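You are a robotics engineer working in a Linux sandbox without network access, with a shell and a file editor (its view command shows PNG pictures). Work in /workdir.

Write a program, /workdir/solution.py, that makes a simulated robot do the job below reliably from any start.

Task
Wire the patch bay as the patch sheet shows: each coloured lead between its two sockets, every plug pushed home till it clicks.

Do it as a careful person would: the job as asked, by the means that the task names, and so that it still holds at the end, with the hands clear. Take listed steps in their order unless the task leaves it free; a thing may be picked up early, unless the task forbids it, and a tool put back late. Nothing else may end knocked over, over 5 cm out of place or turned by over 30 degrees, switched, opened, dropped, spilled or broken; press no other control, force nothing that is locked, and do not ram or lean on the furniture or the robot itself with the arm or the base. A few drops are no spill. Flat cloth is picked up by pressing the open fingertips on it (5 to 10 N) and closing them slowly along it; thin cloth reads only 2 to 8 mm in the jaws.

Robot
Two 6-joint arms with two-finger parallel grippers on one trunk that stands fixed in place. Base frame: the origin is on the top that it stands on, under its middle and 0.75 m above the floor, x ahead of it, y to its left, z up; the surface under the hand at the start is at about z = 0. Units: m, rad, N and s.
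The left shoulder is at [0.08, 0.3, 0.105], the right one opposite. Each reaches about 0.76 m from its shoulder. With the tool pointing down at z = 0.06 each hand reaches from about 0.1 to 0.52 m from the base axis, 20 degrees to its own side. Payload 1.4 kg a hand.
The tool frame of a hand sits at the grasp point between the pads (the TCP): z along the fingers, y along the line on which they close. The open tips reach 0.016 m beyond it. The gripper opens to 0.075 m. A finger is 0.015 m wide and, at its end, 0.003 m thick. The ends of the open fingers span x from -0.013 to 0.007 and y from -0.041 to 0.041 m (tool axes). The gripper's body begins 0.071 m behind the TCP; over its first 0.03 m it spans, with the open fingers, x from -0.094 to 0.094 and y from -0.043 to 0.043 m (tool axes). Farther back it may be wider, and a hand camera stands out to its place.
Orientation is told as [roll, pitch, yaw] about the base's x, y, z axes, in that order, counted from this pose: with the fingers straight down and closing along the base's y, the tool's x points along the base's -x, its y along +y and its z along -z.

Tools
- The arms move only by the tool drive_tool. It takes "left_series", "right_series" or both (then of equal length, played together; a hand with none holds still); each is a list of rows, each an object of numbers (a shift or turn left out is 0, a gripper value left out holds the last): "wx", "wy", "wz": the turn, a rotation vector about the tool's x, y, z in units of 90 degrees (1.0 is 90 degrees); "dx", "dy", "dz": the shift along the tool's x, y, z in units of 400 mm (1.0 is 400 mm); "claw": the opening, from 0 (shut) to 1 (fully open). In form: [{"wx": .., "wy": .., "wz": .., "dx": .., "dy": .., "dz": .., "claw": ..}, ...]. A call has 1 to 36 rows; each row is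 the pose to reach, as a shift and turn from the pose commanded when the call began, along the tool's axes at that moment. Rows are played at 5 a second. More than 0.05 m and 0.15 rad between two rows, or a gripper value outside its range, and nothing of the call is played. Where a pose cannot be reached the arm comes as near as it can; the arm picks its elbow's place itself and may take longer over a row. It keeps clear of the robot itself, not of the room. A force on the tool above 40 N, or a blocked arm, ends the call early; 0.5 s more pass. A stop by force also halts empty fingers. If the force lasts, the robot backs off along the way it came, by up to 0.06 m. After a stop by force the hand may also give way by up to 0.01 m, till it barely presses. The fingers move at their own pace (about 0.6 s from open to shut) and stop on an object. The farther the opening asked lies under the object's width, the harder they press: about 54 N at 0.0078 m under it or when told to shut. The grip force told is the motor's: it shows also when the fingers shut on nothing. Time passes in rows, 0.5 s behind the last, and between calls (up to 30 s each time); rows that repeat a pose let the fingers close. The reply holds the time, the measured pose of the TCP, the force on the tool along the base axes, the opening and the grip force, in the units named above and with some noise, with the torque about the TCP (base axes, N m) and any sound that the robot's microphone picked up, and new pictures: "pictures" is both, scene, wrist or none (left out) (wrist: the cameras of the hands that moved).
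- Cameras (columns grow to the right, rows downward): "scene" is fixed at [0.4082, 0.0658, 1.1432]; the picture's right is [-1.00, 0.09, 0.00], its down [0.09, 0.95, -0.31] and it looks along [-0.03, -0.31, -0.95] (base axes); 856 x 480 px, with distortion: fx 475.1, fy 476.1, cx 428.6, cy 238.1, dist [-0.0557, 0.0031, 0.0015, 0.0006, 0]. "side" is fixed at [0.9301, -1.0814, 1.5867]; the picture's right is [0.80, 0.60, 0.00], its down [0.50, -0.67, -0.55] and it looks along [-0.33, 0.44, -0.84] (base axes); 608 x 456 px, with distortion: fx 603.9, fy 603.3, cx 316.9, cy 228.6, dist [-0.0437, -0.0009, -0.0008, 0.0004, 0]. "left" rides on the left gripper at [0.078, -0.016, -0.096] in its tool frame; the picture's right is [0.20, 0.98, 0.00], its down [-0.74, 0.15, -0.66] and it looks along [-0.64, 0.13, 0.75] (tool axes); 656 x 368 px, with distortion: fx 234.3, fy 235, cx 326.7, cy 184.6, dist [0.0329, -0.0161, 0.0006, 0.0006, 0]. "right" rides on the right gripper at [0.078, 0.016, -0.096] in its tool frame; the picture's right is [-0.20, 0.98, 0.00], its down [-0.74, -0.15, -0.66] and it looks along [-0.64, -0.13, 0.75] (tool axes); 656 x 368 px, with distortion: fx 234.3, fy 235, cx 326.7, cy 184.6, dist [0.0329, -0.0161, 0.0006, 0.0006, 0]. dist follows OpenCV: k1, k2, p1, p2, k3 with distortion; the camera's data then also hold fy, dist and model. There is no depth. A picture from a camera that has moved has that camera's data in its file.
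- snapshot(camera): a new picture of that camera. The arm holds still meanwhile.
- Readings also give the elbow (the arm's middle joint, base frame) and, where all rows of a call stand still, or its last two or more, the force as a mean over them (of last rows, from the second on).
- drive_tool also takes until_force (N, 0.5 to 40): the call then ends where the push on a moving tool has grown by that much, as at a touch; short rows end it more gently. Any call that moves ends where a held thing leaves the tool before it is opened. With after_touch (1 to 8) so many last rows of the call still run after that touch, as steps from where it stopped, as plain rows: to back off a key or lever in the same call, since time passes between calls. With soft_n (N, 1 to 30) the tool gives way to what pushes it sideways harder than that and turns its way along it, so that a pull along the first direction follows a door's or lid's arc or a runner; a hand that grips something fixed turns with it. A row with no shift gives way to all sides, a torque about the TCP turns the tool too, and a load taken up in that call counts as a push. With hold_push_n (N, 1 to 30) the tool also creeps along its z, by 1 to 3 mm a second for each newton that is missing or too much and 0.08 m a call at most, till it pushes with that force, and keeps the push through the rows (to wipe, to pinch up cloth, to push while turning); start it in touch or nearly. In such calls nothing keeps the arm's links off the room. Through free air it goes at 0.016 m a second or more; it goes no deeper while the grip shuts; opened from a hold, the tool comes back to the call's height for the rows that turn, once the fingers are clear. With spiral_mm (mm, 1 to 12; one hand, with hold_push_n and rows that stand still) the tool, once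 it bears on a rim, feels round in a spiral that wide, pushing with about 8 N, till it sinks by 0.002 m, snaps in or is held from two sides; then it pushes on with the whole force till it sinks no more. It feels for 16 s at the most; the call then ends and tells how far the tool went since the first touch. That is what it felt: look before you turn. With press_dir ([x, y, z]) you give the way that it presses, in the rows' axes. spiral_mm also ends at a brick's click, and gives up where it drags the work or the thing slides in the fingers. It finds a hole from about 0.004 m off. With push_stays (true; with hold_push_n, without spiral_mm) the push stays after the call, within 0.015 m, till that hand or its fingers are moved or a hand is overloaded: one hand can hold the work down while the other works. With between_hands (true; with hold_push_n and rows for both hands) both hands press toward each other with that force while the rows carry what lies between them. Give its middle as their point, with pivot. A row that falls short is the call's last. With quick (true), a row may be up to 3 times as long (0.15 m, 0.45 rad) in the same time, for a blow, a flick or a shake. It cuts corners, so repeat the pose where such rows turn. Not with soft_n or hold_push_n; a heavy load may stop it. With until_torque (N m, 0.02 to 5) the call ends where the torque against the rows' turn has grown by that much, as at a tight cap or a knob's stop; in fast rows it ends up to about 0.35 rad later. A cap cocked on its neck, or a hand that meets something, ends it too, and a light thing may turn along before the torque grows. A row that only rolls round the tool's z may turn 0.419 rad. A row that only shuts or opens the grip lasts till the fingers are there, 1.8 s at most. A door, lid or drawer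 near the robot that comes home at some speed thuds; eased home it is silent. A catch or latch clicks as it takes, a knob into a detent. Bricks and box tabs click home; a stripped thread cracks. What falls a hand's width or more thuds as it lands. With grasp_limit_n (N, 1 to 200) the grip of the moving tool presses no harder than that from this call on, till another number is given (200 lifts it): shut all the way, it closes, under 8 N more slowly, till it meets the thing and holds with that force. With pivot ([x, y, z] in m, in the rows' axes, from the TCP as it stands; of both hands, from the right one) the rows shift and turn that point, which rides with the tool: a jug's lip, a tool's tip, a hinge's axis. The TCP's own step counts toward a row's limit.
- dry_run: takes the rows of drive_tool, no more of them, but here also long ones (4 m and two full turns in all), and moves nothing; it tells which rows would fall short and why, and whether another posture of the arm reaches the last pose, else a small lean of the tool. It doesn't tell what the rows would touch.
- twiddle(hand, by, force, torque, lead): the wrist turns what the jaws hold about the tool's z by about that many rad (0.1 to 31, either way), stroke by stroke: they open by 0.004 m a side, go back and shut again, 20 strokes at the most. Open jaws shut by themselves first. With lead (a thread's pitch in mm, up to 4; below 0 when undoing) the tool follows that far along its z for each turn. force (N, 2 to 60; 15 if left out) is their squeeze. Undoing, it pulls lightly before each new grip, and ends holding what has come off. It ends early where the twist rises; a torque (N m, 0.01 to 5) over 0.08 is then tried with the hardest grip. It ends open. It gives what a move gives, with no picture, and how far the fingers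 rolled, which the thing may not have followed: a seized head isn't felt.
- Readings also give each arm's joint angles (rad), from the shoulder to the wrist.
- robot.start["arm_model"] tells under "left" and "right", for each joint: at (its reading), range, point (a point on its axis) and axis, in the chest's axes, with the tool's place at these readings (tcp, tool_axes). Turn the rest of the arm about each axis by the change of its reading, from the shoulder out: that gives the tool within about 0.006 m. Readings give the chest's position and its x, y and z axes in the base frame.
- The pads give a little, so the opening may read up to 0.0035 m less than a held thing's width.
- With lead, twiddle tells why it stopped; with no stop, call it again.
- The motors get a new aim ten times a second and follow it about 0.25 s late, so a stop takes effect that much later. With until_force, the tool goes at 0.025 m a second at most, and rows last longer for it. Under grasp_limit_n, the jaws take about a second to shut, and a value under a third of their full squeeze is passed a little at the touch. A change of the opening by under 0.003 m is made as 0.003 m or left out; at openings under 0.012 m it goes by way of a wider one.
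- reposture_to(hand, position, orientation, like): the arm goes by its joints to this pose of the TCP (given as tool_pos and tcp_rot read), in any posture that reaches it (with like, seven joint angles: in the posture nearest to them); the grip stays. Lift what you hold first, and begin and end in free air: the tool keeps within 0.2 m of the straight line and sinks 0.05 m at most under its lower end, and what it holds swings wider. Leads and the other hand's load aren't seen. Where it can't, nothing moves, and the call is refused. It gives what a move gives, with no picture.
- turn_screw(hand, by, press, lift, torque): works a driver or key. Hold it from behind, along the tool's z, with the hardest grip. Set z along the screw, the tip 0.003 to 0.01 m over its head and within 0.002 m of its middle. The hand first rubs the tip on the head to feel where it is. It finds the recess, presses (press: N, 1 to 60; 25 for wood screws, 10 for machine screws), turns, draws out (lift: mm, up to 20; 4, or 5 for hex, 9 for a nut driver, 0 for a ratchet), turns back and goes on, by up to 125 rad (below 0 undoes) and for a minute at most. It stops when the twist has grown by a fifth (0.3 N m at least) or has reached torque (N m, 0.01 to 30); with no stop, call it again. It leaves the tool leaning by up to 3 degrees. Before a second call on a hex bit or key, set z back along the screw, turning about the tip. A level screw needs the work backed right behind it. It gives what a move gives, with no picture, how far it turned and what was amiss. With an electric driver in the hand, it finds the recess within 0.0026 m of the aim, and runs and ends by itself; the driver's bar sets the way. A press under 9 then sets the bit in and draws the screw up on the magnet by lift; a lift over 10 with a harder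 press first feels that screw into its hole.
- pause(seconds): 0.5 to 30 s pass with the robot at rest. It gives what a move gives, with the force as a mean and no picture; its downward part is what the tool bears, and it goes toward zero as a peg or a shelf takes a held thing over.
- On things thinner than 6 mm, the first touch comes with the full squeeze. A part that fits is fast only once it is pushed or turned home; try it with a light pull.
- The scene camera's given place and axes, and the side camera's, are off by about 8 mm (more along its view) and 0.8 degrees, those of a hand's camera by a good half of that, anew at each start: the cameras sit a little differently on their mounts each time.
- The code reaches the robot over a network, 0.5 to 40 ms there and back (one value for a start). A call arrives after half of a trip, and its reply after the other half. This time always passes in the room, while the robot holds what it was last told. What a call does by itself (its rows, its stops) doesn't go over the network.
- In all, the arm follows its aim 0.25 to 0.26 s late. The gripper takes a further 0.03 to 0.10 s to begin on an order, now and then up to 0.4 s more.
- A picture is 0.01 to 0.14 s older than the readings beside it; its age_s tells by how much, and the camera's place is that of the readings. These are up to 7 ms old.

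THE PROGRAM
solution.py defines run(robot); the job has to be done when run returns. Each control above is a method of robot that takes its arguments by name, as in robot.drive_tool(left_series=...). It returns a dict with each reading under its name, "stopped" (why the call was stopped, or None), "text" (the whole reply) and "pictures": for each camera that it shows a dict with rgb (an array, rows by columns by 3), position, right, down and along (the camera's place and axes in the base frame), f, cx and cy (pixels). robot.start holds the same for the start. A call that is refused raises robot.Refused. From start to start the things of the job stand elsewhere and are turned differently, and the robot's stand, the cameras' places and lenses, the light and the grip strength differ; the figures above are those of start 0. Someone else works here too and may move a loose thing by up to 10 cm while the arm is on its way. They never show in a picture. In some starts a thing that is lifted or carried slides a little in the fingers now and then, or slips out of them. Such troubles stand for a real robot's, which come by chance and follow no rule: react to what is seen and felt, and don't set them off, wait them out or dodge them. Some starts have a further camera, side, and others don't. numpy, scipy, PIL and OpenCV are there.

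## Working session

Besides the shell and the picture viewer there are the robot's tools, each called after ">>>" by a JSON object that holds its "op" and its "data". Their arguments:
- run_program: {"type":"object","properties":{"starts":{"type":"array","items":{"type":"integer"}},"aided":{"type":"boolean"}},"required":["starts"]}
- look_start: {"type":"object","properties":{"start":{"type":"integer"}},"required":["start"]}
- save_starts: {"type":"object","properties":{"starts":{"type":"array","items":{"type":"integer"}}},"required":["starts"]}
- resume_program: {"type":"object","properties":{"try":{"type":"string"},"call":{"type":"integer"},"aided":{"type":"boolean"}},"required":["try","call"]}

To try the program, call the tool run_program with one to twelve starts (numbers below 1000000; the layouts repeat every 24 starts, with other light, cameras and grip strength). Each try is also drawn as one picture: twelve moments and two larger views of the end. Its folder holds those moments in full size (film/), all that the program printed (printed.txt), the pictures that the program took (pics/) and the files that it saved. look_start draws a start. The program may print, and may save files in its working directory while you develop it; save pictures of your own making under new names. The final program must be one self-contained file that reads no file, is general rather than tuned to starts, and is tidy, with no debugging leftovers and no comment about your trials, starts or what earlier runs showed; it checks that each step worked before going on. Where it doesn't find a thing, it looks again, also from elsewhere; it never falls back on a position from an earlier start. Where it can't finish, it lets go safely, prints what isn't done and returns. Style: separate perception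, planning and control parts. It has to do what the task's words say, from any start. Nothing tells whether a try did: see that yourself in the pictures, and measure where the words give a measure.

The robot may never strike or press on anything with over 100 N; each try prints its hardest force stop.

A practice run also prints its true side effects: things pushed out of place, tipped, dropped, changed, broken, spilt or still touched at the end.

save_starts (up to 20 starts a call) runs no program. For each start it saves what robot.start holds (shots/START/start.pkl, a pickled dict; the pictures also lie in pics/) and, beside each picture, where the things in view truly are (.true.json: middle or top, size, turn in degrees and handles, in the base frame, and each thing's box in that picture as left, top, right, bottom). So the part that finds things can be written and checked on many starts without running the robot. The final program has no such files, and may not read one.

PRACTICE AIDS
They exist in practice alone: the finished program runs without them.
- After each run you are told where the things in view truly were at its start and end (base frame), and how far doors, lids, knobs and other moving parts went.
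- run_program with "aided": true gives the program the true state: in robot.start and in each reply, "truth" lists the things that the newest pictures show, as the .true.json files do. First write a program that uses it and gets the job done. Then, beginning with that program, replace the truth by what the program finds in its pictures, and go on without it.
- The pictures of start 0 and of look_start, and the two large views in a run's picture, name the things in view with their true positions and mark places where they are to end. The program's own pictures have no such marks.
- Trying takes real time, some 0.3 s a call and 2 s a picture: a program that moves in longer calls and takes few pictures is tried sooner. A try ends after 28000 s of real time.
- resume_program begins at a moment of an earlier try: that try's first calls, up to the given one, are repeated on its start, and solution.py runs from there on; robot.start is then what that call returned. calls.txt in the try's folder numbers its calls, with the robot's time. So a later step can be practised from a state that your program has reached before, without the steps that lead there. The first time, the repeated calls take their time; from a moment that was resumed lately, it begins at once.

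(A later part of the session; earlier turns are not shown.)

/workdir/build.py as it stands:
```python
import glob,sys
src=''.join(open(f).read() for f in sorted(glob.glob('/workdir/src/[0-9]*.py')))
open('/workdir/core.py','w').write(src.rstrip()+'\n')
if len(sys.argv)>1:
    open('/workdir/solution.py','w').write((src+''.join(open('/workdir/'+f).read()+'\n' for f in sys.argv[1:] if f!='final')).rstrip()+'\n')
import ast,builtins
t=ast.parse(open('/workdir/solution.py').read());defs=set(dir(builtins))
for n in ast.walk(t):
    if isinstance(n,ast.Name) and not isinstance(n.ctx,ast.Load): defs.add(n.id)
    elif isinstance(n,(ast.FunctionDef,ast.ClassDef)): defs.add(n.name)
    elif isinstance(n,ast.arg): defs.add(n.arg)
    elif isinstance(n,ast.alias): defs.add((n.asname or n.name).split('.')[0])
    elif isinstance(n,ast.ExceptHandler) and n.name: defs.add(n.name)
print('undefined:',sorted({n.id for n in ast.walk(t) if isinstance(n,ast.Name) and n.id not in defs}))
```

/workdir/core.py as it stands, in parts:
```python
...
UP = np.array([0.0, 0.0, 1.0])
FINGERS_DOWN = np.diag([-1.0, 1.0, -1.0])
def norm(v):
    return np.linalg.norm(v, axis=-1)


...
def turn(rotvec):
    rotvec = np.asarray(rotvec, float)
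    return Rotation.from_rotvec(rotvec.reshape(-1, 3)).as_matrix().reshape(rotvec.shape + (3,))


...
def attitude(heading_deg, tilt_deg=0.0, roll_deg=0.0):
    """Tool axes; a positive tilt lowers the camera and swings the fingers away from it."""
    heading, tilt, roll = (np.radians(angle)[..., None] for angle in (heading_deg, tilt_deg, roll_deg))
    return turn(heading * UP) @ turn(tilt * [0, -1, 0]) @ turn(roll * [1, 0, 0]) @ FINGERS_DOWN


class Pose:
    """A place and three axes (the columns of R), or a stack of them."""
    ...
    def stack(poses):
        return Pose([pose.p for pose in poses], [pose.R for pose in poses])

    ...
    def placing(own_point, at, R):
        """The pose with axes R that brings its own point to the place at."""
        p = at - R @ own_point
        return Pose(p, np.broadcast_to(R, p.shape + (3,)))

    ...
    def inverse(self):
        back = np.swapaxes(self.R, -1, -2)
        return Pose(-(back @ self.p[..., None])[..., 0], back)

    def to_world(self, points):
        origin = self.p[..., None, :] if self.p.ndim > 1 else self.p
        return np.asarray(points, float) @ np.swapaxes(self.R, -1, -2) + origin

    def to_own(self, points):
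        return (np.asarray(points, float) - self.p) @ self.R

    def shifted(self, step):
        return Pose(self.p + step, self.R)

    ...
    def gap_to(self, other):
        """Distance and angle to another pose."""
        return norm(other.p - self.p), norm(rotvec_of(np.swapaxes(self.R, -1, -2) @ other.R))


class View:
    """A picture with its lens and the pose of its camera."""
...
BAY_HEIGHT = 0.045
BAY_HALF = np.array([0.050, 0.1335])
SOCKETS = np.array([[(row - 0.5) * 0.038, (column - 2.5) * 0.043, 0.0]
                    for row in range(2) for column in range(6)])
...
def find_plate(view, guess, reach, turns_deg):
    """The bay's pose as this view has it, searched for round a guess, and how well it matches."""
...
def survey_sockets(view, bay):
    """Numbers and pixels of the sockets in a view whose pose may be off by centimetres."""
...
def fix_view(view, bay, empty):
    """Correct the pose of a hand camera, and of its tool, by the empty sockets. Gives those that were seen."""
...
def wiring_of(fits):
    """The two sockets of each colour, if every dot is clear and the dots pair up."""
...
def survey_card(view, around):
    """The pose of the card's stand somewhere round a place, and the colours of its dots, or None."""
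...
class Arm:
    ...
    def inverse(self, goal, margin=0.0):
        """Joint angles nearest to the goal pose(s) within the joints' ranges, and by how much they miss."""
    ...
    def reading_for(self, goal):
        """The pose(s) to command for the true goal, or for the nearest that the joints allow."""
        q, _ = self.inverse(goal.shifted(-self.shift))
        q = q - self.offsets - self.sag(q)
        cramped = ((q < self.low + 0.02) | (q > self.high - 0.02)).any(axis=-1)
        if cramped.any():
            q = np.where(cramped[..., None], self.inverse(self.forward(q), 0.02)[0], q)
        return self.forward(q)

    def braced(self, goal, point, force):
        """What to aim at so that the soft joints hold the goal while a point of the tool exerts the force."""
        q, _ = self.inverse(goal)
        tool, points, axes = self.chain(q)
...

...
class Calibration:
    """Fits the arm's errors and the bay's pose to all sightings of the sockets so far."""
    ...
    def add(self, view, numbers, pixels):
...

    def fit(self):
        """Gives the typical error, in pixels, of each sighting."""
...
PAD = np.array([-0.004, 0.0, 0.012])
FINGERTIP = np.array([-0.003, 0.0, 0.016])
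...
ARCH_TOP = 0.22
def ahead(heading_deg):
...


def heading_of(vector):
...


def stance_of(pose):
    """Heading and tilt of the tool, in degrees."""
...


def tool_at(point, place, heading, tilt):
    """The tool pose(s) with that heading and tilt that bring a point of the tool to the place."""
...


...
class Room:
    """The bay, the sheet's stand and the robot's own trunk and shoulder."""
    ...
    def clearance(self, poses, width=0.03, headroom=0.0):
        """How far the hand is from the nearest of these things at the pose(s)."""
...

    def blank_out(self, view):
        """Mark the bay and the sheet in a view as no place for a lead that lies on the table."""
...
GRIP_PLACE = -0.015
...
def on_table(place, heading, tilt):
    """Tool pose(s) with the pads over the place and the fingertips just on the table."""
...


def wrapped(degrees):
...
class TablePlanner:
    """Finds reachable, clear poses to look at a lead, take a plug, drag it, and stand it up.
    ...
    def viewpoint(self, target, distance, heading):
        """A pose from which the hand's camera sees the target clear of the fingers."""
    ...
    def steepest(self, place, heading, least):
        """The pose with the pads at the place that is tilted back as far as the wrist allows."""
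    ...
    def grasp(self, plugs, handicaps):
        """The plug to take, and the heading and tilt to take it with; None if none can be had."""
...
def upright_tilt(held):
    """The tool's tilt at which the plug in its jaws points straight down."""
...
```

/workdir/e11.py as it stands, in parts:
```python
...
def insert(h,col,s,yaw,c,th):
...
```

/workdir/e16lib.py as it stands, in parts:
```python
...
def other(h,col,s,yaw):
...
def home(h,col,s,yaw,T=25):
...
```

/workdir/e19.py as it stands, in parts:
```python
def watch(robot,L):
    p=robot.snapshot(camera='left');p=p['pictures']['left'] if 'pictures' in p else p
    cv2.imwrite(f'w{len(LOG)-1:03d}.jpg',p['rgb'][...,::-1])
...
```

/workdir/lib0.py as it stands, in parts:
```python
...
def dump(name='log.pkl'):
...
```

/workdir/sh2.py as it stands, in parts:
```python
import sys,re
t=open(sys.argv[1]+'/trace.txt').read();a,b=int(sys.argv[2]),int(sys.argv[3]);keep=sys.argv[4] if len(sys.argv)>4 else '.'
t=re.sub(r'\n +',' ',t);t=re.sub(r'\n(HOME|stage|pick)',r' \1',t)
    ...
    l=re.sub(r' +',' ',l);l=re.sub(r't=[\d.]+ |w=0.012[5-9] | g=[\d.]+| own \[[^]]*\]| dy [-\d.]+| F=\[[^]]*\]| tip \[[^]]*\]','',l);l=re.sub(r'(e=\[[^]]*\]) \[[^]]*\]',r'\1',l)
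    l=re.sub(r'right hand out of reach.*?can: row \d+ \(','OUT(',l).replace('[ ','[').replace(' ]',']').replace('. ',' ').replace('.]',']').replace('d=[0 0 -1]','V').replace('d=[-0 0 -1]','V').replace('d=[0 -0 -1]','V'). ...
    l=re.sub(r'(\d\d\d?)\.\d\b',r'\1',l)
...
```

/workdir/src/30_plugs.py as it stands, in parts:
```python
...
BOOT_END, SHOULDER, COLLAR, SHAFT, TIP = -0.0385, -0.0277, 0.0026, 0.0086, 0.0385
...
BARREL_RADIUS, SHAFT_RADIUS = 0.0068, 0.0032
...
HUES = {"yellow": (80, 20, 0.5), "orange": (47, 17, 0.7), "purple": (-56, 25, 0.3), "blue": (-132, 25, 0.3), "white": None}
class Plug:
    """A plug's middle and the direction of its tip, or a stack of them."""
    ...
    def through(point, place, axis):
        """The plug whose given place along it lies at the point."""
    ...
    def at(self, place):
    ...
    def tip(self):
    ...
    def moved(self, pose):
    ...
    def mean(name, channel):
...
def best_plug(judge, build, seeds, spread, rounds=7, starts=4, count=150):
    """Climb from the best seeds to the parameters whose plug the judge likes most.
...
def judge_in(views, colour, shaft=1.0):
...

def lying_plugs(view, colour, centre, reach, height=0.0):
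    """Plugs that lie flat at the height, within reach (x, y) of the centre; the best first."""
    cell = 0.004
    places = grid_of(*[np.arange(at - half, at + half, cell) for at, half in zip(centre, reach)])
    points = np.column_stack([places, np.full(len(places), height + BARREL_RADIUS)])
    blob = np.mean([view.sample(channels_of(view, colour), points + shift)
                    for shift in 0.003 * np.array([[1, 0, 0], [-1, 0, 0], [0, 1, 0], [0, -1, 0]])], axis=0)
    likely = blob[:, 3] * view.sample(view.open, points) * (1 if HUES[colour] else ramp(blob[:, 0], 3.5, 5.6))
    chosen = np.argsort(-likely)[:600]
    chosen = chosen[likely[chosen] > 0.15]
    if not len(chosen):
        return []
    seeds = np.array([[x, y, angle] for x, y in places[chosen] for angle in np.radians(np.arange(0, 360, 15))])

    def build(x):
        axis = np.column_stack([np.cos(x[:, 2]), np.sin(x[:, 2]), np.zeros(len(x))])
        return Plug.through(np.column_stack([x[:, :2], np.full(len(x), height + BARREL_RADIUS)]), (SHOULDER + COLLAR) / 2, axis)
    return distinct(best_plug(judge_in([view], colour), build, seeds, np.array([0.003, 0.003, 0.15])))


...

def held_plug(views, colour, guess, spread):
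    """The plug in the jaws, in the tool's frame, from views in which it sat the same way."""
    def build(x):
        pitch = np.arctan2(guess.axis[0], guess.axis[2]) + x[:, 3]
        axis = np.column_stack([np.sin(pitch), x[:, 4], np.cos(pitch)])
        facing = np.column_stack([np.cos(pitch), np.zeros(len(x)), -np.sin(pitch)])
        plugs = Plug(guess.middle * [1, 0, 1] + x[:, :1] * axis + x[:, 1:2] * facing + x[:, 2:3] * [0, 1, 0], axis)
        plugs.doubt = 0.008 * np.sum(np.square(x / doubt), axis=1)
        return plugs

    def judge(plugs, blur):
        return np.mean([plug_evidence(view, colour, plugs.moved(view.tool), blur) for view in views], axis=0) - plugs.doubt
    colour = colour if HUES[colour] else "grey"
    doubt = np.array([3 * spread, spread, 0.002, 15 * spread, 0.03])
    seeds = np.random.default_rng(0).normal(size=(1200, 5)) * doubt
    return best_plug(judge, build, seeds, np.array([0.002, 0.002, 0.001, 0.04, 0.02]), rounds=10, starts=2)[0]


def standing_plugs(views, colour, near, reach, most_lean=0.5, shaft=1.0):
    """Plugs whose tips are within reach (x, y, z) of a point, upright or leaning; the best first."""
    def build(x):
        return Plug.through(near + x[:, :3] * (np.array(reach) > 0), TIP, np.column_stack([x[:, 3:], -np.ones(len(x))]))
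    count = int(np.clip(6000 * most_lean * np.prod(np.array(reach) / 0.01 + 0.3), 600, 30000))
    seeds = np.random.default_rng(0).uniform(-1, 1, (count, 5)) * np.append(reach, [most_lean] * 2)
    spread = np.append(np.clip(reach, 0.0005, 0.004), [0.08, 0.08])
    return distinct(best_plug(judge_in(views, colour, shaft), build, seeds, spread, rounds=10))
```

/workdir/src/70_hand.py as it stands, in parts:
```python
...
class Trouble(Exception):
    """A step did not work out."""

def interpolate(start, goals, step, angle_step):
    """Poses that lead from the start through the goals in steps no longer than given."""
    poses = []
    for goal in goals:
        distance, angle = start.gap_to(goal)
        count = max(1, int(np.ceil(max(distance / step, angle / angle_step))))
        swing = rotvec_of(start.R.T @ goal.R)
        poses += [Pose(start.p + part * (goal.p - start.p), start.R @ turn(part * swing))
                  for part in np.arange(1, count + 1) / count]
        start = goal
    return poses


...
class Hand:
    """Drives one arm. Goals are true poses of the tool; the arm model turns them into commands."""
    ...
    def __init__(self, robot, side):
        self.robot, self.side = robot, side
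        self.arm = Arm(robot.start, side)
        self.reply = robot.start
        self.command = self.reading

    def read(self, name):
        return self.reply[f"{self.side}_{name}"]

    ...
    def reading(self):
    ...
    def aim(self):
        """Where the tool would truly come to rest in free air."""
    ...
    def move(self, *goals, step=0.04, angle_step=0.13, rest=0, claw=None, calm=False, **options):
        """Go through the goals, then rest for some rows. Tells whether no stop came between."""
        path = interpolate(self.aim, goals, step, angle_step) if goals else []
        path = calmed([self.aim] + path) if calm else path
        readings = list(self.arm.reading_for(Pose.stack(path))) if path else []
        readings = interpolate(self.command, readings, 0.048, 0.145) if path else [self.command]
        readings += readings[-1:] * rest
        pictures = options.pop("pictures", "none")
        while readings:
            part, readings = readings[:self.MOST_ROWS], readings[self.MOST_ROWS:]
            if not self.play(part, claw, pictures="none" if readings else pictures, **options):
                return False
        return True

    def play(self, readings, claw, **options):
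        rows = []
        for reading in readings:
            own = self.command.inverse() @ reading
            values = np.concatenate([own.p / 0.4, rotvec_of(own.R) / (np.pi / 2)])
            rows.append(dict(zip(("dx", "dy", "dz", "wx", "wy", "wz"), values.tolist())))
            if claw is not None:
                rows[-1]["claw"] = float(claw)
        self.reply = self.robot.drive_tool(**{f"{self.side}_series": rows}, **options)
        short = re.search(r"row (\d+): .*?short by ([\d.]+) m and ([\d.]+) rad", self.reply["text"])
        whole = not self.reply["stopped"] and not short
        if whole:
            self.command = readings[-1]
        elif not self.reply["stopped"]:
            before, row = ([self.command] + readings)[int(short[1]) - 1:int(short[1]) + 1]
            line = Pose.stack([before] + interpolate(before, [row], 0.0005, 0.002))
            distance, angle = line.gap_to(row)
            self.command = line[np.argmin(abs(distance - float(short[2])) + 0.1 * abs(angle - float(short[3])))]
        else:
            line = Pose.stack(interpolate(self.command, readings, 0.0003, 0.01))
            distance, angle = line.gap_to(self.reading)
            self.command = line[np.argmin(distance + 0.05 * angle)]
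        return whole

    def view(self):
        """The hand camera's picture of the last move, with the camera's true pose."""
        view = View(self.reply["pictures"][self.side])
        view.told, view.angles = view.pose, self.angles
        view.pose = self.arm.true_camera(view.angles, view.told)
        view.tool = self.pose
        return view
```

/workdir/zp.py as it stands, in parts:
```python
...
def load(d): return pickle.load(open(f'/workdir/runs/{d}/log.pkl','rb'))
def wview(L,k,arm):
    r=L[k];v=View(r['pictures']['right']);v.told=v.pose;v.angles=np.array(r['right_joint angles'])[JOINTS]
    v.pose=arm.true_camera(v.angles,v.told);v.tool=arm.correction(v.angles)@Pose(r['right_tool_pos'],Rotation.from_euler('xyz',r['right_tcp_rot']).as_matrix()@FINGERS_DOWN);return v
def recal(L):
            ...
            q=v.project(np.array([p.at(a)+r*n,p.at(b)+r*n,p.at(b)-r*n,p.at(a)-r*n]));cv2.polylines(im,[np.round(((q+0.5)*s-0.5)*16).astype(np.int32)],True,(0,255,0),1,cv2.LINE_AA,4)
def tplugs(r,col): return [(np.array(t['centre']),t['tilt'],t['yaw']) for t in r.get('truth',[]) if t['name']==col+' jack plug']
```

```bash
cd /workdir; python3 - <<'E'
s=open('/workdir/src/30_plugs.py').read()
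s=s.rstrip()+'''


def seated_plug(views, colour, hole):
    """The plug that sits in a socket, loosely or all the way home."""
    def build(x):
        axis = np.column_stack([x[:, 3:], -np.ones(len(x))])
        return Plug.through(hole + x[:, :3] * [1, 1, 0], SHAFT + abs(x[:, 2:3]), axis)
    seeds = np.random.default_rng(0).uniform([-0.002, -0.002, 0, -0.15, -0.15], [0.002, 0.002, 0.022, 0.15, 0.15], (900, 5))
    return best_plug(judge_in(views, colour, 0.0), build, seeds, np.array([0.001, 0.001, 0.003, 0.04, 0.04]), starts=2)[0]


'''
open('/workdir/src/30_plugs.py','w').write(s)
s=open('/workdir/src/70_hand.py').read()
s=s.replace('''    def view(self):
        """The hand camera's picture of the last move, with the camera's true pose."""
''','''    def look(self, *goals, **options):
        """Go through the goals and take a picture at rest."""
        self.move(*goals, **{"rest": 1, **options}, pictures="wrist")
        if self.side not in self.reply["pictures"]:
            self.move(pictures="wrist")
        return self.view()

    def view(self):
        """The hand camera's picture of the last move, with the camera's true pose."""
''')
s=s.replace('''        short = re.search''','''        self.heard += str(self.reply.get("heard") or "")
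        short = re.search''').replace('''        self.command = self.reading

''','''        self.command = self.reading
        self.heard = ""

''',1)
open('/workdir/src/70_hand.py','w').write(s)
E
cat > src/75_scout.py <<'E'
# =============================================================================
# Control: getting about and looking round
# =============================================================================

TRAVEL_HEIGHT = 0.26


def travel(hand, room, goal, **options):
    """Go to the goal with an empty hand: straight if that is clear, else high above everything."""
    start = hand.aim
    line = Pose.stack([start] + interpolate(start, [goal], 0.02, 0.1))
    gaps = room.clearance(line, 0.04, ARCH_TOP - BAY_HEIGHT)
    way = []
    if gaps.min() < np.clip(min(gaps[0], gaps[-1]) - 0.002, 0.0, 0.015) or start.gap_to(goal)[1] > 2.0:
        for pose in (start, goal):
            heading, tilt = stance_of(pose)
            place = pose.to_world(PAD)
            place = np.array([np.clip(place[0], room.bay.p[0] - 0.02, room.bay.p[0] + 0.06), place[1], TRAVEL_HEIGHT])
            way.append(tool_at(PAD, place, heading, 25.0 if abs(heading) < 100 else 0.0))
        first, last = (stance_of(pose)[0] for pose in way)
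        if abs(first - last) > 90:
            way.insert(1, tool_at(PAD, (way[0].p + way[1].p) / 2, (first + last) / 2, 20.0))
    return hand.move(*way, goal, **options)


class Scout:
    """Finds the bay, the sheet and the leads, and calibrates the arm on the way."""

    # Places of the tool (from the bay's middle, on the table), headings, tilts and rolls.
    BAY_LOOKS = ((0.02, 0.0, 0.14, 0, 5, 0), (0.02, -0.07, 0.11, 40, 5, 0), (-0.01, -0.05, 0.09, 0, 20, 15),
                 (-0.01, 0.05, 0.09, 0, 20, -15), (0.02, 0.07, 0.11, -40, 5, 0), (0.03, 0.0, 0.11, 60, 10, 0),
                 (0.03, 0.0, 0.11, -60, 10, 0), (0.0, 0.0, 0.11, 0, 10, 0))

    def __init__(self, robot, hand):
        self.robot, self.hand = robot, hand
        self.scene_fix = Pose(np.zeros(3))

    def scene(self):
        view = View(self.robot.snapshot(camera="scene")["pictures"]["scene"])
        view.pose = self.scene_fix @ view.pose
        return view

    def find_bay(self):
        """The bay's pose in the scene camera's picture, with the hand moved aside if it hides it."""
        hand, shoulder = self.hand, self.hand.arm.points[0]
        guess = Pose([0.3, shoulder[1], BAY_HEIGHT])
        for aside in (None, 0.3, -0.25):
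            if aside is not None:
                hand.move(Pose([0.33, shoulder[1] + aside, 0.2], attitude(0, 15)))
            bay, score = find_plate(self.scene(), guess, 0.25, range(-30, 31, 3))
            if score > 0.45:
                return bay
        raise Trouble("the patch bay was not found")

    def calibrate(self, seen):
        """Look at the sockets from several sides. Gives the bay's true pose."""
        hand, calibration = self.hand, Calibration(self.hand.arm, seen)
        for x, y, z, heading, tilt, roll in self.BAY_LOOKS:
            if len(calibration.sightings) == 5:
                break
            view = hand.look(Pose(calibration.bay.p * [1, 1, 0] + [x, y, z], attitude(heading, tilt, roll)), claw=1)
            sighting = survey_sockets(view, calibration.bay)
            if sighting:
                calibration.add(view, *sighting)
                calibration.fit()
        if len(calibration.sightings) < 3:
            raise Trouble("the sockets could not be made out")
        self.scene_fix = calibration.bay @ seen.inverse()
        return calibration.bay

    def read_sheet(self, bay):
        """The pose of the sheet's stand, and the two sockets of each colour."""
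        hand, place = self.hand, bay.p * [1, 1, 0]
        hand.move(Pose(place + [0.01, 0.3, 0.16], attitude(45, 20)))
        fits, stand = np.zeros((len(SOCKETS), len(HUES) + 1)), None
        for look in (None, (0.07, -0.1, 0.25, -112, 25), (0.07, -0.2, 0.23, -125, 25), (0.09, -0.27, 0.25, -135, 20)):
            if look:
                hand.move(Pose(place + [0.05, 0.0, 0.25], attitude(-45, 20)))
            view = hand.look(Pose(place + look[:3], attitude(*look[3:]))) if look else self.scene()
            card = survey_card(view, place + [-0.1, -0.1, 0.0])
            if card:
                stand, fits = stand or card[0], fits + card[1]
                if wiring_of(fits):
                    return stand, wiring_of(fits)
        raise Trouble("the patch sheet could not be read")

    def spot_leads(self, room, colours):
        """For each colour, the places where the scene camera seems to see its plugs on the table."""
        view = self.scene()
        room.blank_out(view)
        return {colour: [plug.at(GRIP_PLACE) for plug in lying_plugs(view, colour, room.bay.p[:2] + [0, 0.06], (0.19, 0.55))
                         if plug.score > 0.7] for colour in colours}

    def find_lead(self, room, planner, colour):
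        """The plugs of a lead that lies on the table, from close by."""
        hints = self.spot_leads(room, [colour])[colour][:2]
        if len(hints) == 2 and norm(hints[0] - hints[1]) < 0.12:
            hints = [np.mean(hints, axis=0)]
        sweep = [room.bay.p * [1, 1, 0] + [x, y, 0] for x, y in
                 ((-0.08, 0.2), (-0.07, 0.4), (0.05, 0.42), (0.05, 0.22), (0.04, -0.22), (0.07, -0.36), (-0.06, -0.22), (-0.1, 0.0))]
        for target in hints + sweep:
            for _ in range(3):
                plugs = self.look_for_plugs(room, planner, colour, target)
                if not plugs:
                    break
                before, target = target, np.mean([plug.at(GRIP_PLACE) for plug in plugs], axis=0)
                if norm(target - before) < (0.06 if len(plugs) == 2 else 0.015):
                    return plugs
            if plugs:
                return plugs
        raise Trouble(f"the {colour} lead was not found on the table")

    def look_for_plugs(self, room, planner, colour, target):
        pose = planner.viewpoint(target, 0.11, heading_of(target - room.shoulder) / 3)
        if pose is None:
            return []
        travel(self.hand, room, pose, claw=1)
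        view = self.hand.look(rest=0)
        room.blank_out(view)
        plugs = lying_plugs(view, colour, target[:2], (0.14, 0.18))
        return [plug for plug in plugs[:2] if plug.score > max(0.7, 0.75 * plugs[0].score)] if plugs and plugs[0].score > 0.8 else []


E
cat > src/80_picker.py <<'E'
# =============================================================================
# Control: taking a lead off the table
# =============================================================================

NARROW, AJAR, WIDE = 0.33, 0.38, 0.42
CARRY_HEIGHT = 0.335


def holds_barrel(hand):
    return 0.011 < hand.width < 0.0148


def side_of(plug, other):
    """1 if the other plug lies to the left, seen from this one's tip along its cable; else -1."""
    return 1 if (other.at(BOOT_END) - plug.middle) @ np.cross(plug.axis, UP) > 0 else -1


class Picker:
    """Takes one plug of a lead and lifts it upright, with the other one hanging beside it."""

    def __init__(self, hand, room, scout):
        self.hand, self.room, self.scout = hand, room, scout
        self.planner = TablePlanner(hand.arm, room)

    def take(self, colour, side, others):
        """Lift the plug that has its partner on the given side. Gives that plug in the tool's frame."""
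        hand, plugs, misses = self.hand, None, 0
        for _ in range(10):
            if not plugs:
                plugs = self.scout.find_lead(self.room, self.planner, colour)
                sides = [side_of(*plugs), side_of(*plugs[::-1])] if len(plugs) == 2 else [side]
                wanted = sides.index(side) if side in sides else 0
            shunned = 1 - wanted if misses % 3 < 2 else wanted
            choice = self.planner.grasp(plugs, [150 * (i == shunned) for i in range(len(plugs))])
            if choice is None:
                raise Trouble(f"the {colour} lead lies out of reach")
            right_one, plugs = choice[0] is plugs[wanted], None
            held = self.pinch(colour, *choice)
            if held is None:
                misses += 1
                continue
            raising = right_one and 48 < upright_tilt(held) < 60.5 and self.planner.raising(hand.pose, held, side)
            if raising:
                return self.lift(colour, held, raising)
            dragged = self.drag(held, side if right_one else -side, others, 0.02 if right_one else 0.09)
            if right_one and dragged:
                plugs, wanted = [dragged], 0
            else:
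                misses += right_one
                self.rise()
        raise Trouble(f"the {colour} lead could not be picked up")

    def pinch(self, colour, plug, heading, tilt):
        """Close the fingers on a lying plug. Gives it in the tool's frame, or None."""
        hand, planner = self.hand, self.planner
        for _ in range(3):
            place = plug.at(GRIP_PLACE)
            if norm(hand.aim.to_world(PAD) - place) > 0.05:
                travel(hand, self.room, planner.steepest(place + 0.06 * UP, heading, tilt), claw=AJAR)
            view = hand.look(planner.steepest(place + 0.022 * UP, heading, tilt), step=0.02, claw=AJAR)
            seen = [other for other in lying_plugs(view, colour, place[:2], (0.025, 0.025))
                    if other.score > 0.6 and other.axis @ plug.axis > 0.7 and norm(other.at(GRIP_PLACE) - place) < 0.035]
            choice = seen and planner.grasp(seen[:1], [0])
            if not choice:
                self.rise()
                return None
            turned = abs(wrapped(choice[1] - heading))
            plug, heading, tilt = choice
            if norm(plug.at(GRIP_PLACE) - place) < 0.015 and turned < 15:
                break
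        goal = on_table(plug.at(GRIP_PLACE), heading, tilt)
        settled = hand.aim.p - hand.pose.p
        hand.move(goal.shifted(0.012 * UP + settled * [1, 1, 0]), goal.shifted(-0.002 * UP + settled * [1, 1, 0]), step=0.008, rest=1)
        hand.move(claw=0, rest=2)
        if not holds_barrel(hand):
            hand.move(claw=AJAR, rest=1)
            self.rise()
            return None
        held = plug.moved(on_table(hand.pose.to_world(PAD), *stance_of(hand.pose)).inverse())
        return Plug(held.middle * [1, 0, 1], held.axis * [1, 0, 1])

    def rise(self):
        heading, tilt = stance_of(self.hand.aim)
        place = self.hand.aim.to_world(PAD) * [1, 1, 0]
        self.hand.move(*(self.planner.steepest(place + height * UP, heading, tilt) for height in (0.03, 0.07)), step=0.025)

    def drag(self, held, side, others, least):
        """Drag the held plug toward a stage and let go. Gives where it lies then, or None."""
        hand = self.hand
        path = self.planner.drag(hand.pose, held.moved(hand.pose), side, others, least)
        if path:
            hand.move(*(pose.shifted(0.009 * UP) for pose in [hand.pose] + path), path[-1].shifted(0.002 * UP),
                      step=0.015, angle_step=0.08)
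        plug = held.moved(hand.pose) if path and holds_barrel(hand) else None
        hand.move(claw=AJAR, rest=1)
        return plug and Plug(plug.middle * [1, 1, 0] + BARREL_RADIUS * UP, plug.axis * [1, 1, 0])

    def lift(self, colour, held, raising):
        hand = self.hand
        view = hand.look(hand.pose.shifted(0.008 * UP), *raising, step=0.02, angle_step=0.1)
        if holds_barrel(hand):
            held = held_plug([view], colour, held, 0.004)
            hoist(hand, held)
        if not holds_barrel(hand):
            raise Slipped(f"the {colour} plug slipped from the fingers")
        return held


def hoist(hand, held):
    """Lift the held plug straight up, till its partner hangs clear above the other leads."""
    heading, _ = stance_of(hand.aim)
    place = hand.aim.to_world(held.tip) * [1, 1, 0] + CARRY_HEIGHT * UP
    hand.move(tool_at(held.tip, place, heading, upright_tilt(held)), step=0.035, calm=True)


E
cat > src/85_fitter.py <<'E'
# =============================================================================
# Control: plugs and sockets
# =============================================================================

class Fitter:
    """Sets held plugs into sockets, takes upright ones, and presses them home."""

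    # Where to aim next after a miss: (ahead, left) of the hole as it is seen.
    PROBING = np.array([(0, 0), (2, 0), (-2, 0), (0, 1.8), (0, -1.8), (4, 0), (-4, 0), (2.5, 2.5), (-2.5, -2.5)]) / 1000

    def __init__(self, hand, room):
        self.hand, self.room = hand, room
        self.filled = {}
        self.home = set()

    def look(self, *goals, **options):
        """A picture whose pose is corrected by the empty sockets in it."""
        view = self.hand.look(*goals, **options)
        view.sockets, _ = fix_view(view, self.room.bay, [n for n in range(len(SOCKETS)) if n not in self.filled])
        return view

    def check_held(self, colour):
        if not holds_barrel(self.hand):
            raise Slipped(f"the {colour} plug slipped from the fingers")

    def upright(self, held, place, heading):
        return tool_at(held.tip, place, heading, upright_tilt(held))

    def land(self, colour, held, number, heading, side, spot):
        """Lower the lead till its free plug stands on the spot, and the held one is just over the socket.

        Gives the held plug as it sits now, and the free plug if that stands.
        """
        hand, hole = self.hand, self.room.holes[number]
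        above = spot - 0.003 * ahead(heading) - side * 0.054 * ahead(heading + 90)
        hand.move(self.upright(held, above * [1, 1, 0] + CARRY_HEIGHT * UP, heading), step=0.03, calm=True)
        self.check_held(colour)
        hand.move(self.upright(held, above + 0.05 * UP, heading), step=0.02, calm=True)
        view = self.look(self.upright(held, hole + 0.022 * UP, heading), self.upright(held, hole + 0.012 * UP, heading), step=0.012)
        self.check_held(colour)
        return held_plug([view], colour, held, 0.004), self.find_standing(view, colour, spot, 0.035, hole)

    def find_standing(self, view, colour, spot, reach, shun):
        """The plug that stands on the bay or in a socket within reach of the spot, other than that over shun."""
        plugs = standing_plugs([view], colour, spot * [1, 1, 0] + (BAY_HEIGHT - 0.004) * UP, (reach, reach, 0.005), 0.45)
        plugs = [plug for plug in plugs if plug.score > 0.8 and plug.lean < 28 and norm((plug.middle - shun)[:2]) > 0.018]
        return plugs[0] if plugs else None

    def seat(self, colour, held, number, heading):
        """Set the held plug into the socket, as far as its first catch, and let go. Gives its depth."""
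        hand, hole = self.hand, self.room.holes[number]
        for ahead_by, left_by in self.PROBING:
            target = hole + ahead_by * ahead(heading) + left_by * ahead(heading + 90)
            held, height = self.align(colour, held, target, heading)
            top, start = hand.aim, hand.pose.to_world(held.tip)[2]
            sunk = 0.003
            for force in (1.5, 2.0, 4.0, 6.0, 8.0):
                hand.move(hand.arm.braced(top.shifted(-(sunk + 0.005) * UP), held.tip, -force * UP), step=0.007, rest=1)
                sunk = start - hand.pose.to_world(held.tip)[2]
                depth = sunk - height
                if depth > 0.016 or force > 1.5 and depth < 0.004:
                    break
            self.check_held(colour)
            if depth > 0.007:
                self.filled[number] = colour
                hand.move(hand.pose, step=0.02)
                hand.move(claw=NARROW, rest=1)
                return depth
            hand.move(top.shifted(0.005 * UP), step=0.01)
        raise Trouble(f"the {colour} plug would not go into its socket")

    def align(self, colour, held, target, heading):
        """Bring the held plug's tip just over the target. Gives the plug, and how high its tip is."""
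        hand, views = self.hand, []
        goal = self.upright(held, target + 0.008 * UP, heading)
        for attempt in range(7):
            views.append(self.look(goal, step=0.008))
            self.check_held(colour)
            held = held_plug(views[-3:], colour, held, 0.003)
            plug = held.moved(views[-1].tool)
            error = target + 0.004 * UP - plug.tip
            if norm(error[:2]) < 0.0008 + 0.0002 * attempt and abs(error[2]) < 0.005 and plug.lean < 2.5 + attempt:
                break
            righting = np.cross(plug.axis, -UP) * (plug.lean > 1.5)
            goal = Pose.placing(held.tip, hand.aim.to_world(held.tip) + error, turn(righting) @ hand.aim.R)
        return held, plug.tip[2] - target[2]

    def grasp_pose(self, plug, heading):
        """The pose that takes an upright plug by its barrel from behind."""
        lean = np.degrees(np.arctan2(-plug.axis @ ahead(heading), -plug.axis[2]))
        aside = np.clip(np.arcsin(plug.axis @ ahead(heading + 90)), -0.17, 0.17)
        R = turn(aside * ahead(heading)) @ attitude(heading, np.clip(52 - lean, 38, 56))
        return Pose.placing(PAD - [0, 0, 0.002], plug.at(-0.017), R)

    def take_upright(self, colour, plug, heading, find):
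        """Take a plug that stands about as given; find(view) tells how it does. Gives it in the tool's frame, or None."""
        hand = self.hand
        behind = -0.03 * ahead(heading) + 0.01 * UP
        for _ in range(3):
            view = self.look(self.grasp_pose(plug, heading).shifted(behind), step=0.02, claw=WIDE)
            before, plug = plug, find(view)
            if plug is None:
                return None
            if norm(plug.at(-0.017) - before.at(-0.017)) < 0.012:
                break
        goal = self.grasp_pose(plug, heading).shifted(hand.pose.p - view.tool.p)
        hand.move(goal, step=0.012, rest=1)
        if norm(goal.p - hand.pose.p) > 0.004:
            hand.move(hand.aim.shifted(goal.p - hand.pose.p), step=0.01, rest=1)
        guess = plug.moved(hand.pose.shifted(view.tool.p - view.reckoned.p).inverse())
        view = hand.look(claw=0, rest=2)
        if holds_barrel(hand):
            return held_plug([view], colour, Plug(guess.middle, guess.axis * [1, 0, 1]), 0.004)
        hand.move(claw=WIDE, rest=1)
        self.back_off()
        return None

    def back_off(self):
        heading, _ = stance_of(self.hand.aim)
        self.hand.move(self.hand.aim.shifted(-0.026 * ahead(heading) + 0.01 * UP), step=0.02)

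    def draw_out(self, colour, held):
        """Lift the held plug till its tip is clear of the bay's top."""
        hand, start = self.hand, self.hand.pose
        goal = start.shifted((BAY_HEIGHT + 0.014 - start.to_world(held.tip)[2]) * UP)
        for force in (0.0, 6.0, 12.0):
            hand.move(hand.arm.braced(goal, held.tip, force * UP), step=0.012)
            self.check_held(colour)
            if hand.pose.to_world(held.tip)[2] > BAY_HEIGHT + 0.003:
                return
        raise Trouble(f"the {colour} plug would not come out")

    def press(self, number, depth, heading, tilt):
        """Take the plug in a socket lightly by its boot and push it home on its shoulder. Tells whether it clicked."""
        hand, hole = self.hand, self.room.holes[number]
        place = hole + (TIP - depth + 0.0345) * UP
        goal = tool_at(FINGERTIP, place, heading, tilt)
        view = self.look(goal, step=0.012, angle_step=0.1, claw=NARROW)
        for _ in range(2):
            error = place - view.tool.to_world(FINGERTIP)
            if norm(error) < 0.0016:
                break
            view = self.look(hand.aim.shifted(error))
        for _ in range(3):
            hand.move(claw=0, rest=2, grasp_limit_n=6)
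            if hand.width < 0.0108:
                break
            hand.move(claw=NARROW, rest=1, grasp_limit_n=200)
            hand.move(hand.aim.shifted(0.006 * UP), rest=1)
        top, hand.heard = hand.pose, ""
        for force in (6, 14, 19, 24):
            sunk = top.p[2] - hand.pose.p[2]
            hand.move(hand.arm.braced(top.shifted(-(sunk + 0.004) * UP), FINGERTIP, -force * UP), step=0.012, rest=1)
            if "snap" in hand.heard:
                self.home.add(number)
                break
        hand.move(hand.pose, step=0.02)
        hand.move(claw=NARROW, rest=1, grasp_limit_n=200)
        return number in self.home

    def come_from_above(self, number, heading, tilt):
        """Bring the open fingers down just beyond a socket, from where its plug can be reached backward."""
        place = self.room.holes[number] + 0.03 * ahead(heading) + 0.058 * UP
        travel(self.hand, self.room, tool_at(FINGERTIP, place + 0.1 * UP, heading, tilt + 5), claw=AJAR)
        self.hand.move(tool_at(FINGERTIP, place, heading, tilt), step=0.025)

    def leave(self, step=(0, 0, 0)):
        """Rise out of the cables."""
        heading, tilt = stance_of(self.hand.aim)
        start = self.hand.aim.shifted(np.array(step) + 0.015 * UP)
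        self.hand.move(start, tool_at(PAD, start.to_world(PAD) * [1, 1, 0] + 0.23 * UP, heading, max(tilt, 18)), step=0.025)


E
cat > src/90_job.py <<'E'
# =============================================================================
# The job
# =============================================================================

class Job:
    """Surveys the scene, plans the wiring and carries it out step by step."""

    def __init__(self, robot):
        self.robot = robot
        self.hand = Hand(robot, "right")
        self.scout = Scout(robot, self.hand)

    def survey(self):
        hand, scout = self.hand, self.scout
        idle = Hand(self.robot, "left")
        idle.move(Pose(idle.pose.p + [-0.05, 0.11, 0.09], attitude(0, 10)))
        hand.move(Pose([max(hand.pose.p[0], 0.31), hand.pose.p[1], 0.14], attitude(0, 5)))
        bay = scout.calibrate(scout.find_bay())
        stand, self.wiring = scout.read_sheet(bay)
        self.room = Room(bay, stand, hand.arm.points[0])
        self.picker = Picker(hand, self.room, scout)
        self.fitter = Fitter(hand, self.room)

    def bring(self, step):
        """Take a lead from the table and set both its plugs into sockets."""
        fitter, colour, hole = self.fitter, step.colour, self.room.holes[step.anchor]
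        held = self.picker.take(colour, step.side, [])
        for attempt in range(5):
            held, free = fitter.land(colour, held, step.anchor, step.heading, step.side, step.spot)
            if free is None:
                hoist(self.hand, held)
                continue
            anchor_depth = fitter.seat(colour, held, step.anchor, step.heading)
            fitter.back_off()
            held = fitter.take_upright(colour, free, step.heading, lambda view: fitter.find_standing(view, colour, free.tip, 0.02, hole))
            if held is not None:
                break
            held = self.unplug(colour, step.anchor, anchor_depth, step.heading)
            hoist(self.hand, held)
        else:
            raise Trouble(f"the {colour} lead would not stand on the bay")
        self.finish(step, held)
        fitter.come_from_above(step.anchor, 0.0, 5.0)
        fitter.press(step.anchor, anchor_depth, 0.0, 5.0)
        fitter.leave([0.03, 0, 0])

    def unplug(self, colour, number, depth, heading):
        fitter, hole = self.fitter, self.room.holes[number]
        for _ in range(2):
            held = fitter.take_upright(colour, Plug.through(hole - depth * UP, TIP, -UP), heading,
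                                       lambda view: seated_plug([view], colour, hole))
            if held is not None:
                fitter.draw_out(colour, held)
                del fitter.filled[number]
                return held
        raise Trouble(f"the {colour} plug could not be taken out of its socket")

    def finish(self, step, held):
        """Carry the lead's second plug to its socket, and press it home if it is to stay there."""
        fitter, hole = self.fitter, self.room.holes[step.target]
        fitter.draw_out(step.colour, held)
        self.hand.move(fitter.upright(held, hole + 0.015 * UP, step.target_heading), step=0.015, angle_step=0.1)
        depth = fitter.seat(step.colour, held, step.target, step.target_heading)
        if step.target in self.wiring[step.colour]:
            fitter.press(step.target, depth, step.target_heading / 2, 15.0)
        else:
            self.hand.move(tool_at(FINGERTIP, hole + 0.058 * UP, step.target_heading / 2, 15.0), step=0.012, angle_step=0.1)
        fitter.leave(-0.02 * ahead(step.target_heading))

    def shift(self, step):
        """Move a plug from the socket where it was parked to another."""
        place = self.room.holes[step.anchor] - 0.045 * ahead(step.heading) + 0.17 * UP
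        travel(self.hand, self.room, tool_at(PAD, place, step.heading, 45.0), claw=WIDE)
        self.finish(step, self.unplug(step.colour, step.anchor, 0.017, step.heading))


E
python3 - <<'E'
s=open('/workdir/src/70_hand.py').read()
s=s.replace('''def interpolate(''','''class Slipped(Trouble):
    """The plug is no longer in the fingers."""


def interpolate(''',1).replace("view.tool = self.pose","view.tool = view.reckoned = self.pose")
open('/workdir/src/70_hand.py','w').write(s)
E
cat > dev.py <<'E'
# ---- development harness (not part of the final program)
import pickle, time, os, copy, glob, traceback, io
from collections import namedtuple
np.set_printoptions(precision=4,suppress=True,linewidth=170)
KEYS=('clock','left_','right_','chest ')
def extra(r): return ' | '.join(l for l in r['text'].split('\n') if not l.startswith(KEYS) and 'joints allow' not in l)
STACK=[];CALL=[0];TRUTH=[[]];JOB=[None];NOTES=[]
def say(*a):
    with open('trace.txt','a') as f: print(*a,file=f)
def note(*a):
    s=' '.join(str(x) for x in a);NOTES.append(s);say('##',s)
def mm(v,d=0): return '['+' '.join(f'{x*1000:.{d}f}' for x in v)+']'
def taxis(t):
    y=np.radians(t['yaw']);k=np.radians(t['tilt'])
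    return np.array([-np.sin(y)*np.sin(k),np.cos(y)*np.sin(k),-np.cos(k)])
def tplugs(col): return [Plug(t['centre'],taxis(t)) for t in TRUTH[0] if t['name']==col+' jack plug']
def ypr(R):
    a=Rotation.from_matrix(R@FINGERS_DOWN).as_euler('ZYX',degrees=True);return f'{a[0]:.0f}/{-a[1]:.0f}/{a[2]:.0f}'
def record(r,**k):
    d={a:b for a,b in r.items() if a!='pictures'};d['pictures']={n:{a:(b if a!='rgb' else cv2.imencode('.png',b)[1]) for a,b in p.items()} for n,p in r.get('pictures',{}).items()}
    d.update(k,call=CALL[0],tag='.'.join(STACK))
    with open('log.pkl','ab') as f: pickle.dump(d,f)
    if r.get('truth') and r.get('pictures'): TRUTH[0]=r['truth']
class Wrap:
    def __init__(s,robot): s.r=robot;s.start=robot.start;s.Refused=robot.Refused
    def drive_tool(s,**k):
        r=s.r.drive_tool(**k);CALL[0]+=1;return r
    def dry_run(s,**k):
        r=s.r.dry_run(**k);CALL[0]+=1;return r
    def snapshot(s,**k):
        r=s.r.snapshot(**k);CALL[0]+=1;record(r);say(CALL[0],'snapshot',k);return r
_play=Hand.play
def play(self,readings,claw,**o):
    ok=_play(self,readings,claw,**o);r=self.reply;a=self.arm
    record(r,side=self.side,cal=(a.offsets,a.mount,a.shift),filled=dict(JOB[0].fitter.filled) if hasattr(JOB[0],'fitter') else {})
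    P=self.pose;x=extra(r)
    say(f"{CALL[0]} {'.'.join(STACK[-2:])} t={r['clock']:.0f} p={mm(P.to_world(PAD))} {ypr(P.R)} e={mm(self.reading.p-self.command.p)} w={self.width*1000:.1f} {x[:220]}")
    if r['stopped'] or 'short by' in x or r.get('heard') not in (None,'','snap'): note(CALL[0],'.'.join(STACK[-1:]),re.sub(r'right hand out of reach.*?can: ','',x)[:90])
    return ok
Hand.play=play
def short(x):
    if isinstance(x,Plug): return f'P({mm(x.middle,1)} {x.axis.round(2)} {x.score:.2f})'.replace('  ',' ')
    if isinstance(x,(tuple,list)): return '('+', '.join(short(y) for y in x)+')'
    if isinstance(x,float): return f'{x:.4f}'
    if isinstance(x,Pose): return f'{mm(x.p,1)}'
    return str(x)[:60]
def traced(cls,name):
    f=getattr(cls,name)
    def g(*a,**k):
        STACK.append(name)
        try:
            r=f(*a,**k)
            if r is not None or name in('pinch','take_upright','find_standing'): say('   <',name,short(r))
            return r
        finally: STACK.pop()
    setattr(cls,name,g)
for cls in (Scout,Picker,Fitter,Job):
    for name,f in list(vars(cls).items()):
        if callable(f) and not name.startswith('_') and name not in ('look','upright','check_held','grasp_pose','scene','spot_leads','look_for_plugs'): traced(cls,name)
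def versus(p,col):
    T=tplugs(col)
    if not T: return ''
    t=min(T,key=lambda t:norm(t.middle-p.middle));d=max((t.axis,t.axis*[-1,-1,1]),key=lambda d:d@p.axis)
    return f'err {mm(p.middle-t.middle,1)} tip {mm(p.tip-t.middle-TIP*d,1)} {np.degrees(np.arccos(min(1,d@p.axis))):.0f}deg'
def truths(col): return ' T:'+' '.join(f'{mm(t.middle)}/{t.lean:.0f}' for t in tplugs(col)) if tplugs(col) else ''
def spy(name):
    f=globals()[name]
    def g(v,col,*a,**k):
        r=f(v,col,*a,**k);P=r if isinstance(r,list) else [r]
        if name=='held_plug':
            w=r.moved(v[-1].tool);say(f'     held th={upright_tilt(r):.0f} {mm(r.middle,1)} {r.score:.2f} tip {mm(w.tip,1)} lean {w.lean:.1f}',versus(w,col),'n',len(getattr(v[-1],'sockets',[])),'fix',mm(v[-1].tool.p-v[-1].reckoned.p,1),truths(col))
        else: say('    ',name,col,*[f'{mm(p.middle)}/{p.lean:.0f} {p.score:.2f} {versus(p,col)};' for p in P[:2]],truths(col))
        return r
    globals()[name]=g
for n in ('held_plug','lying_plugs','standing_plugs','seated_plug'): spy(n)
class Pk(pickle.Pickler):
    def persistent_id(s,o):
        if isinstance(o,Wrap): return 'robot'
        if isinstance(o,dict) and 'pictures' in o: return 'reply'
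        if isinstance(o,type) and o.__module__==Job.__module__: return 'c'+o.__name__
def checkpoint(job,i):
    r=job.hand.reply;b=io.BytesIO();Pk(b).dump((job,i));open(f'ck_{CALL[0]:04d}_{r["clock"]:.1f}_{r["right_tool_pos"][0]:.4f}_{r["right_tool_pos"][1]:.4f}.pkl','wb').write(b.getvalue());say('CHECKPOINT',i,'call',CALL[0])
def restore(robot):
    r=robot.start;F=glob.glob('/workdir/runs/*/ck_*.pkl')
    def d(f):
        c,x,y=map(float,os.path.basename(f)[:-4].split('_')[2:]);return abs(c-r['clock'])/100+abs(x-r['right_tool_pos'][0])+abs(y-r['right_tool_pos'][1])
    f=min(F,key=d);print('resume',f[14:],round(d(f),4));CALL[0]=int(os.path.basename(f).split('_')[1])
    class U(pickle.Unpickler):
        def persistent_load(s,k): return robot if k=='robot' else r if k=='reply' else globals()[k[1:]]
    return U(open(f,'rb')).load()
def run(robot):
    robot=Wrap(robot);t=time.process_time()
    try: main(robot)
    except Trouble as e: note('TROUBLE',CALL[0],e)
    except Exception: note(traceback.format_exc()[-600:])
    print(' ; '.join(NOTES)[-900:]);print('cpu',round(time.process_time()-t))
E
cat > e21.py <<'E'
Step=namedtuple('Step','colour anchor heading side spot target target_heading')
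def mk(room,colour,a,h,side,t,th):
    if side==0: return Step(colour,a,h,0,None,t,th)
    spot=room.bay.to_own(room.holes[a]+0.008*ahead(h)+side*0.055*ahead(h+90));spot[:2]=np.clip(spot[:2],-BAY_HALF+0.018,BAY_HALF-0.018)
    return Step(colour,a,h,side,room.bay.to_world(spot),t,th)
PLAN=[('white',10,5.,1,5,-15.),('blue',6,-15.,1,1,-35.),('yellow',7,-50.,-1,0,-45.),('orange',9,-5.,-1,3,-15.),('blue',1,-25.,0,2,-35.),('purple',11,-50.,-1,4,-35.)]
def main(robot):
    if robot.start['clock']>0: job,i=restore(robot);JOB[0]=job
    else:
        job=JOB[0]=Job(robot);record(robot.start);job.survey();i=0
        say('bay',mm(job.room.bay.p,1),'sheet corner',mm(job.room.stand.to_world([0,0.17,0])),job.wiring)
    for i in range(i,LAST):
        job.hand.move();checkpoint(job,i);s=mk(job.room,*PLAN[i])
        (job.bring if s.side else job.shift)(s);note(s.colour,'home',sorted(job.fitter.home),f"t={job.hand.reply['clock']:.0f}")
    job.hand.move();checkpoint(job,LAST)
LAST=2
E
python3 build.py dev.py e21.py
```

```text
undefined: []
```

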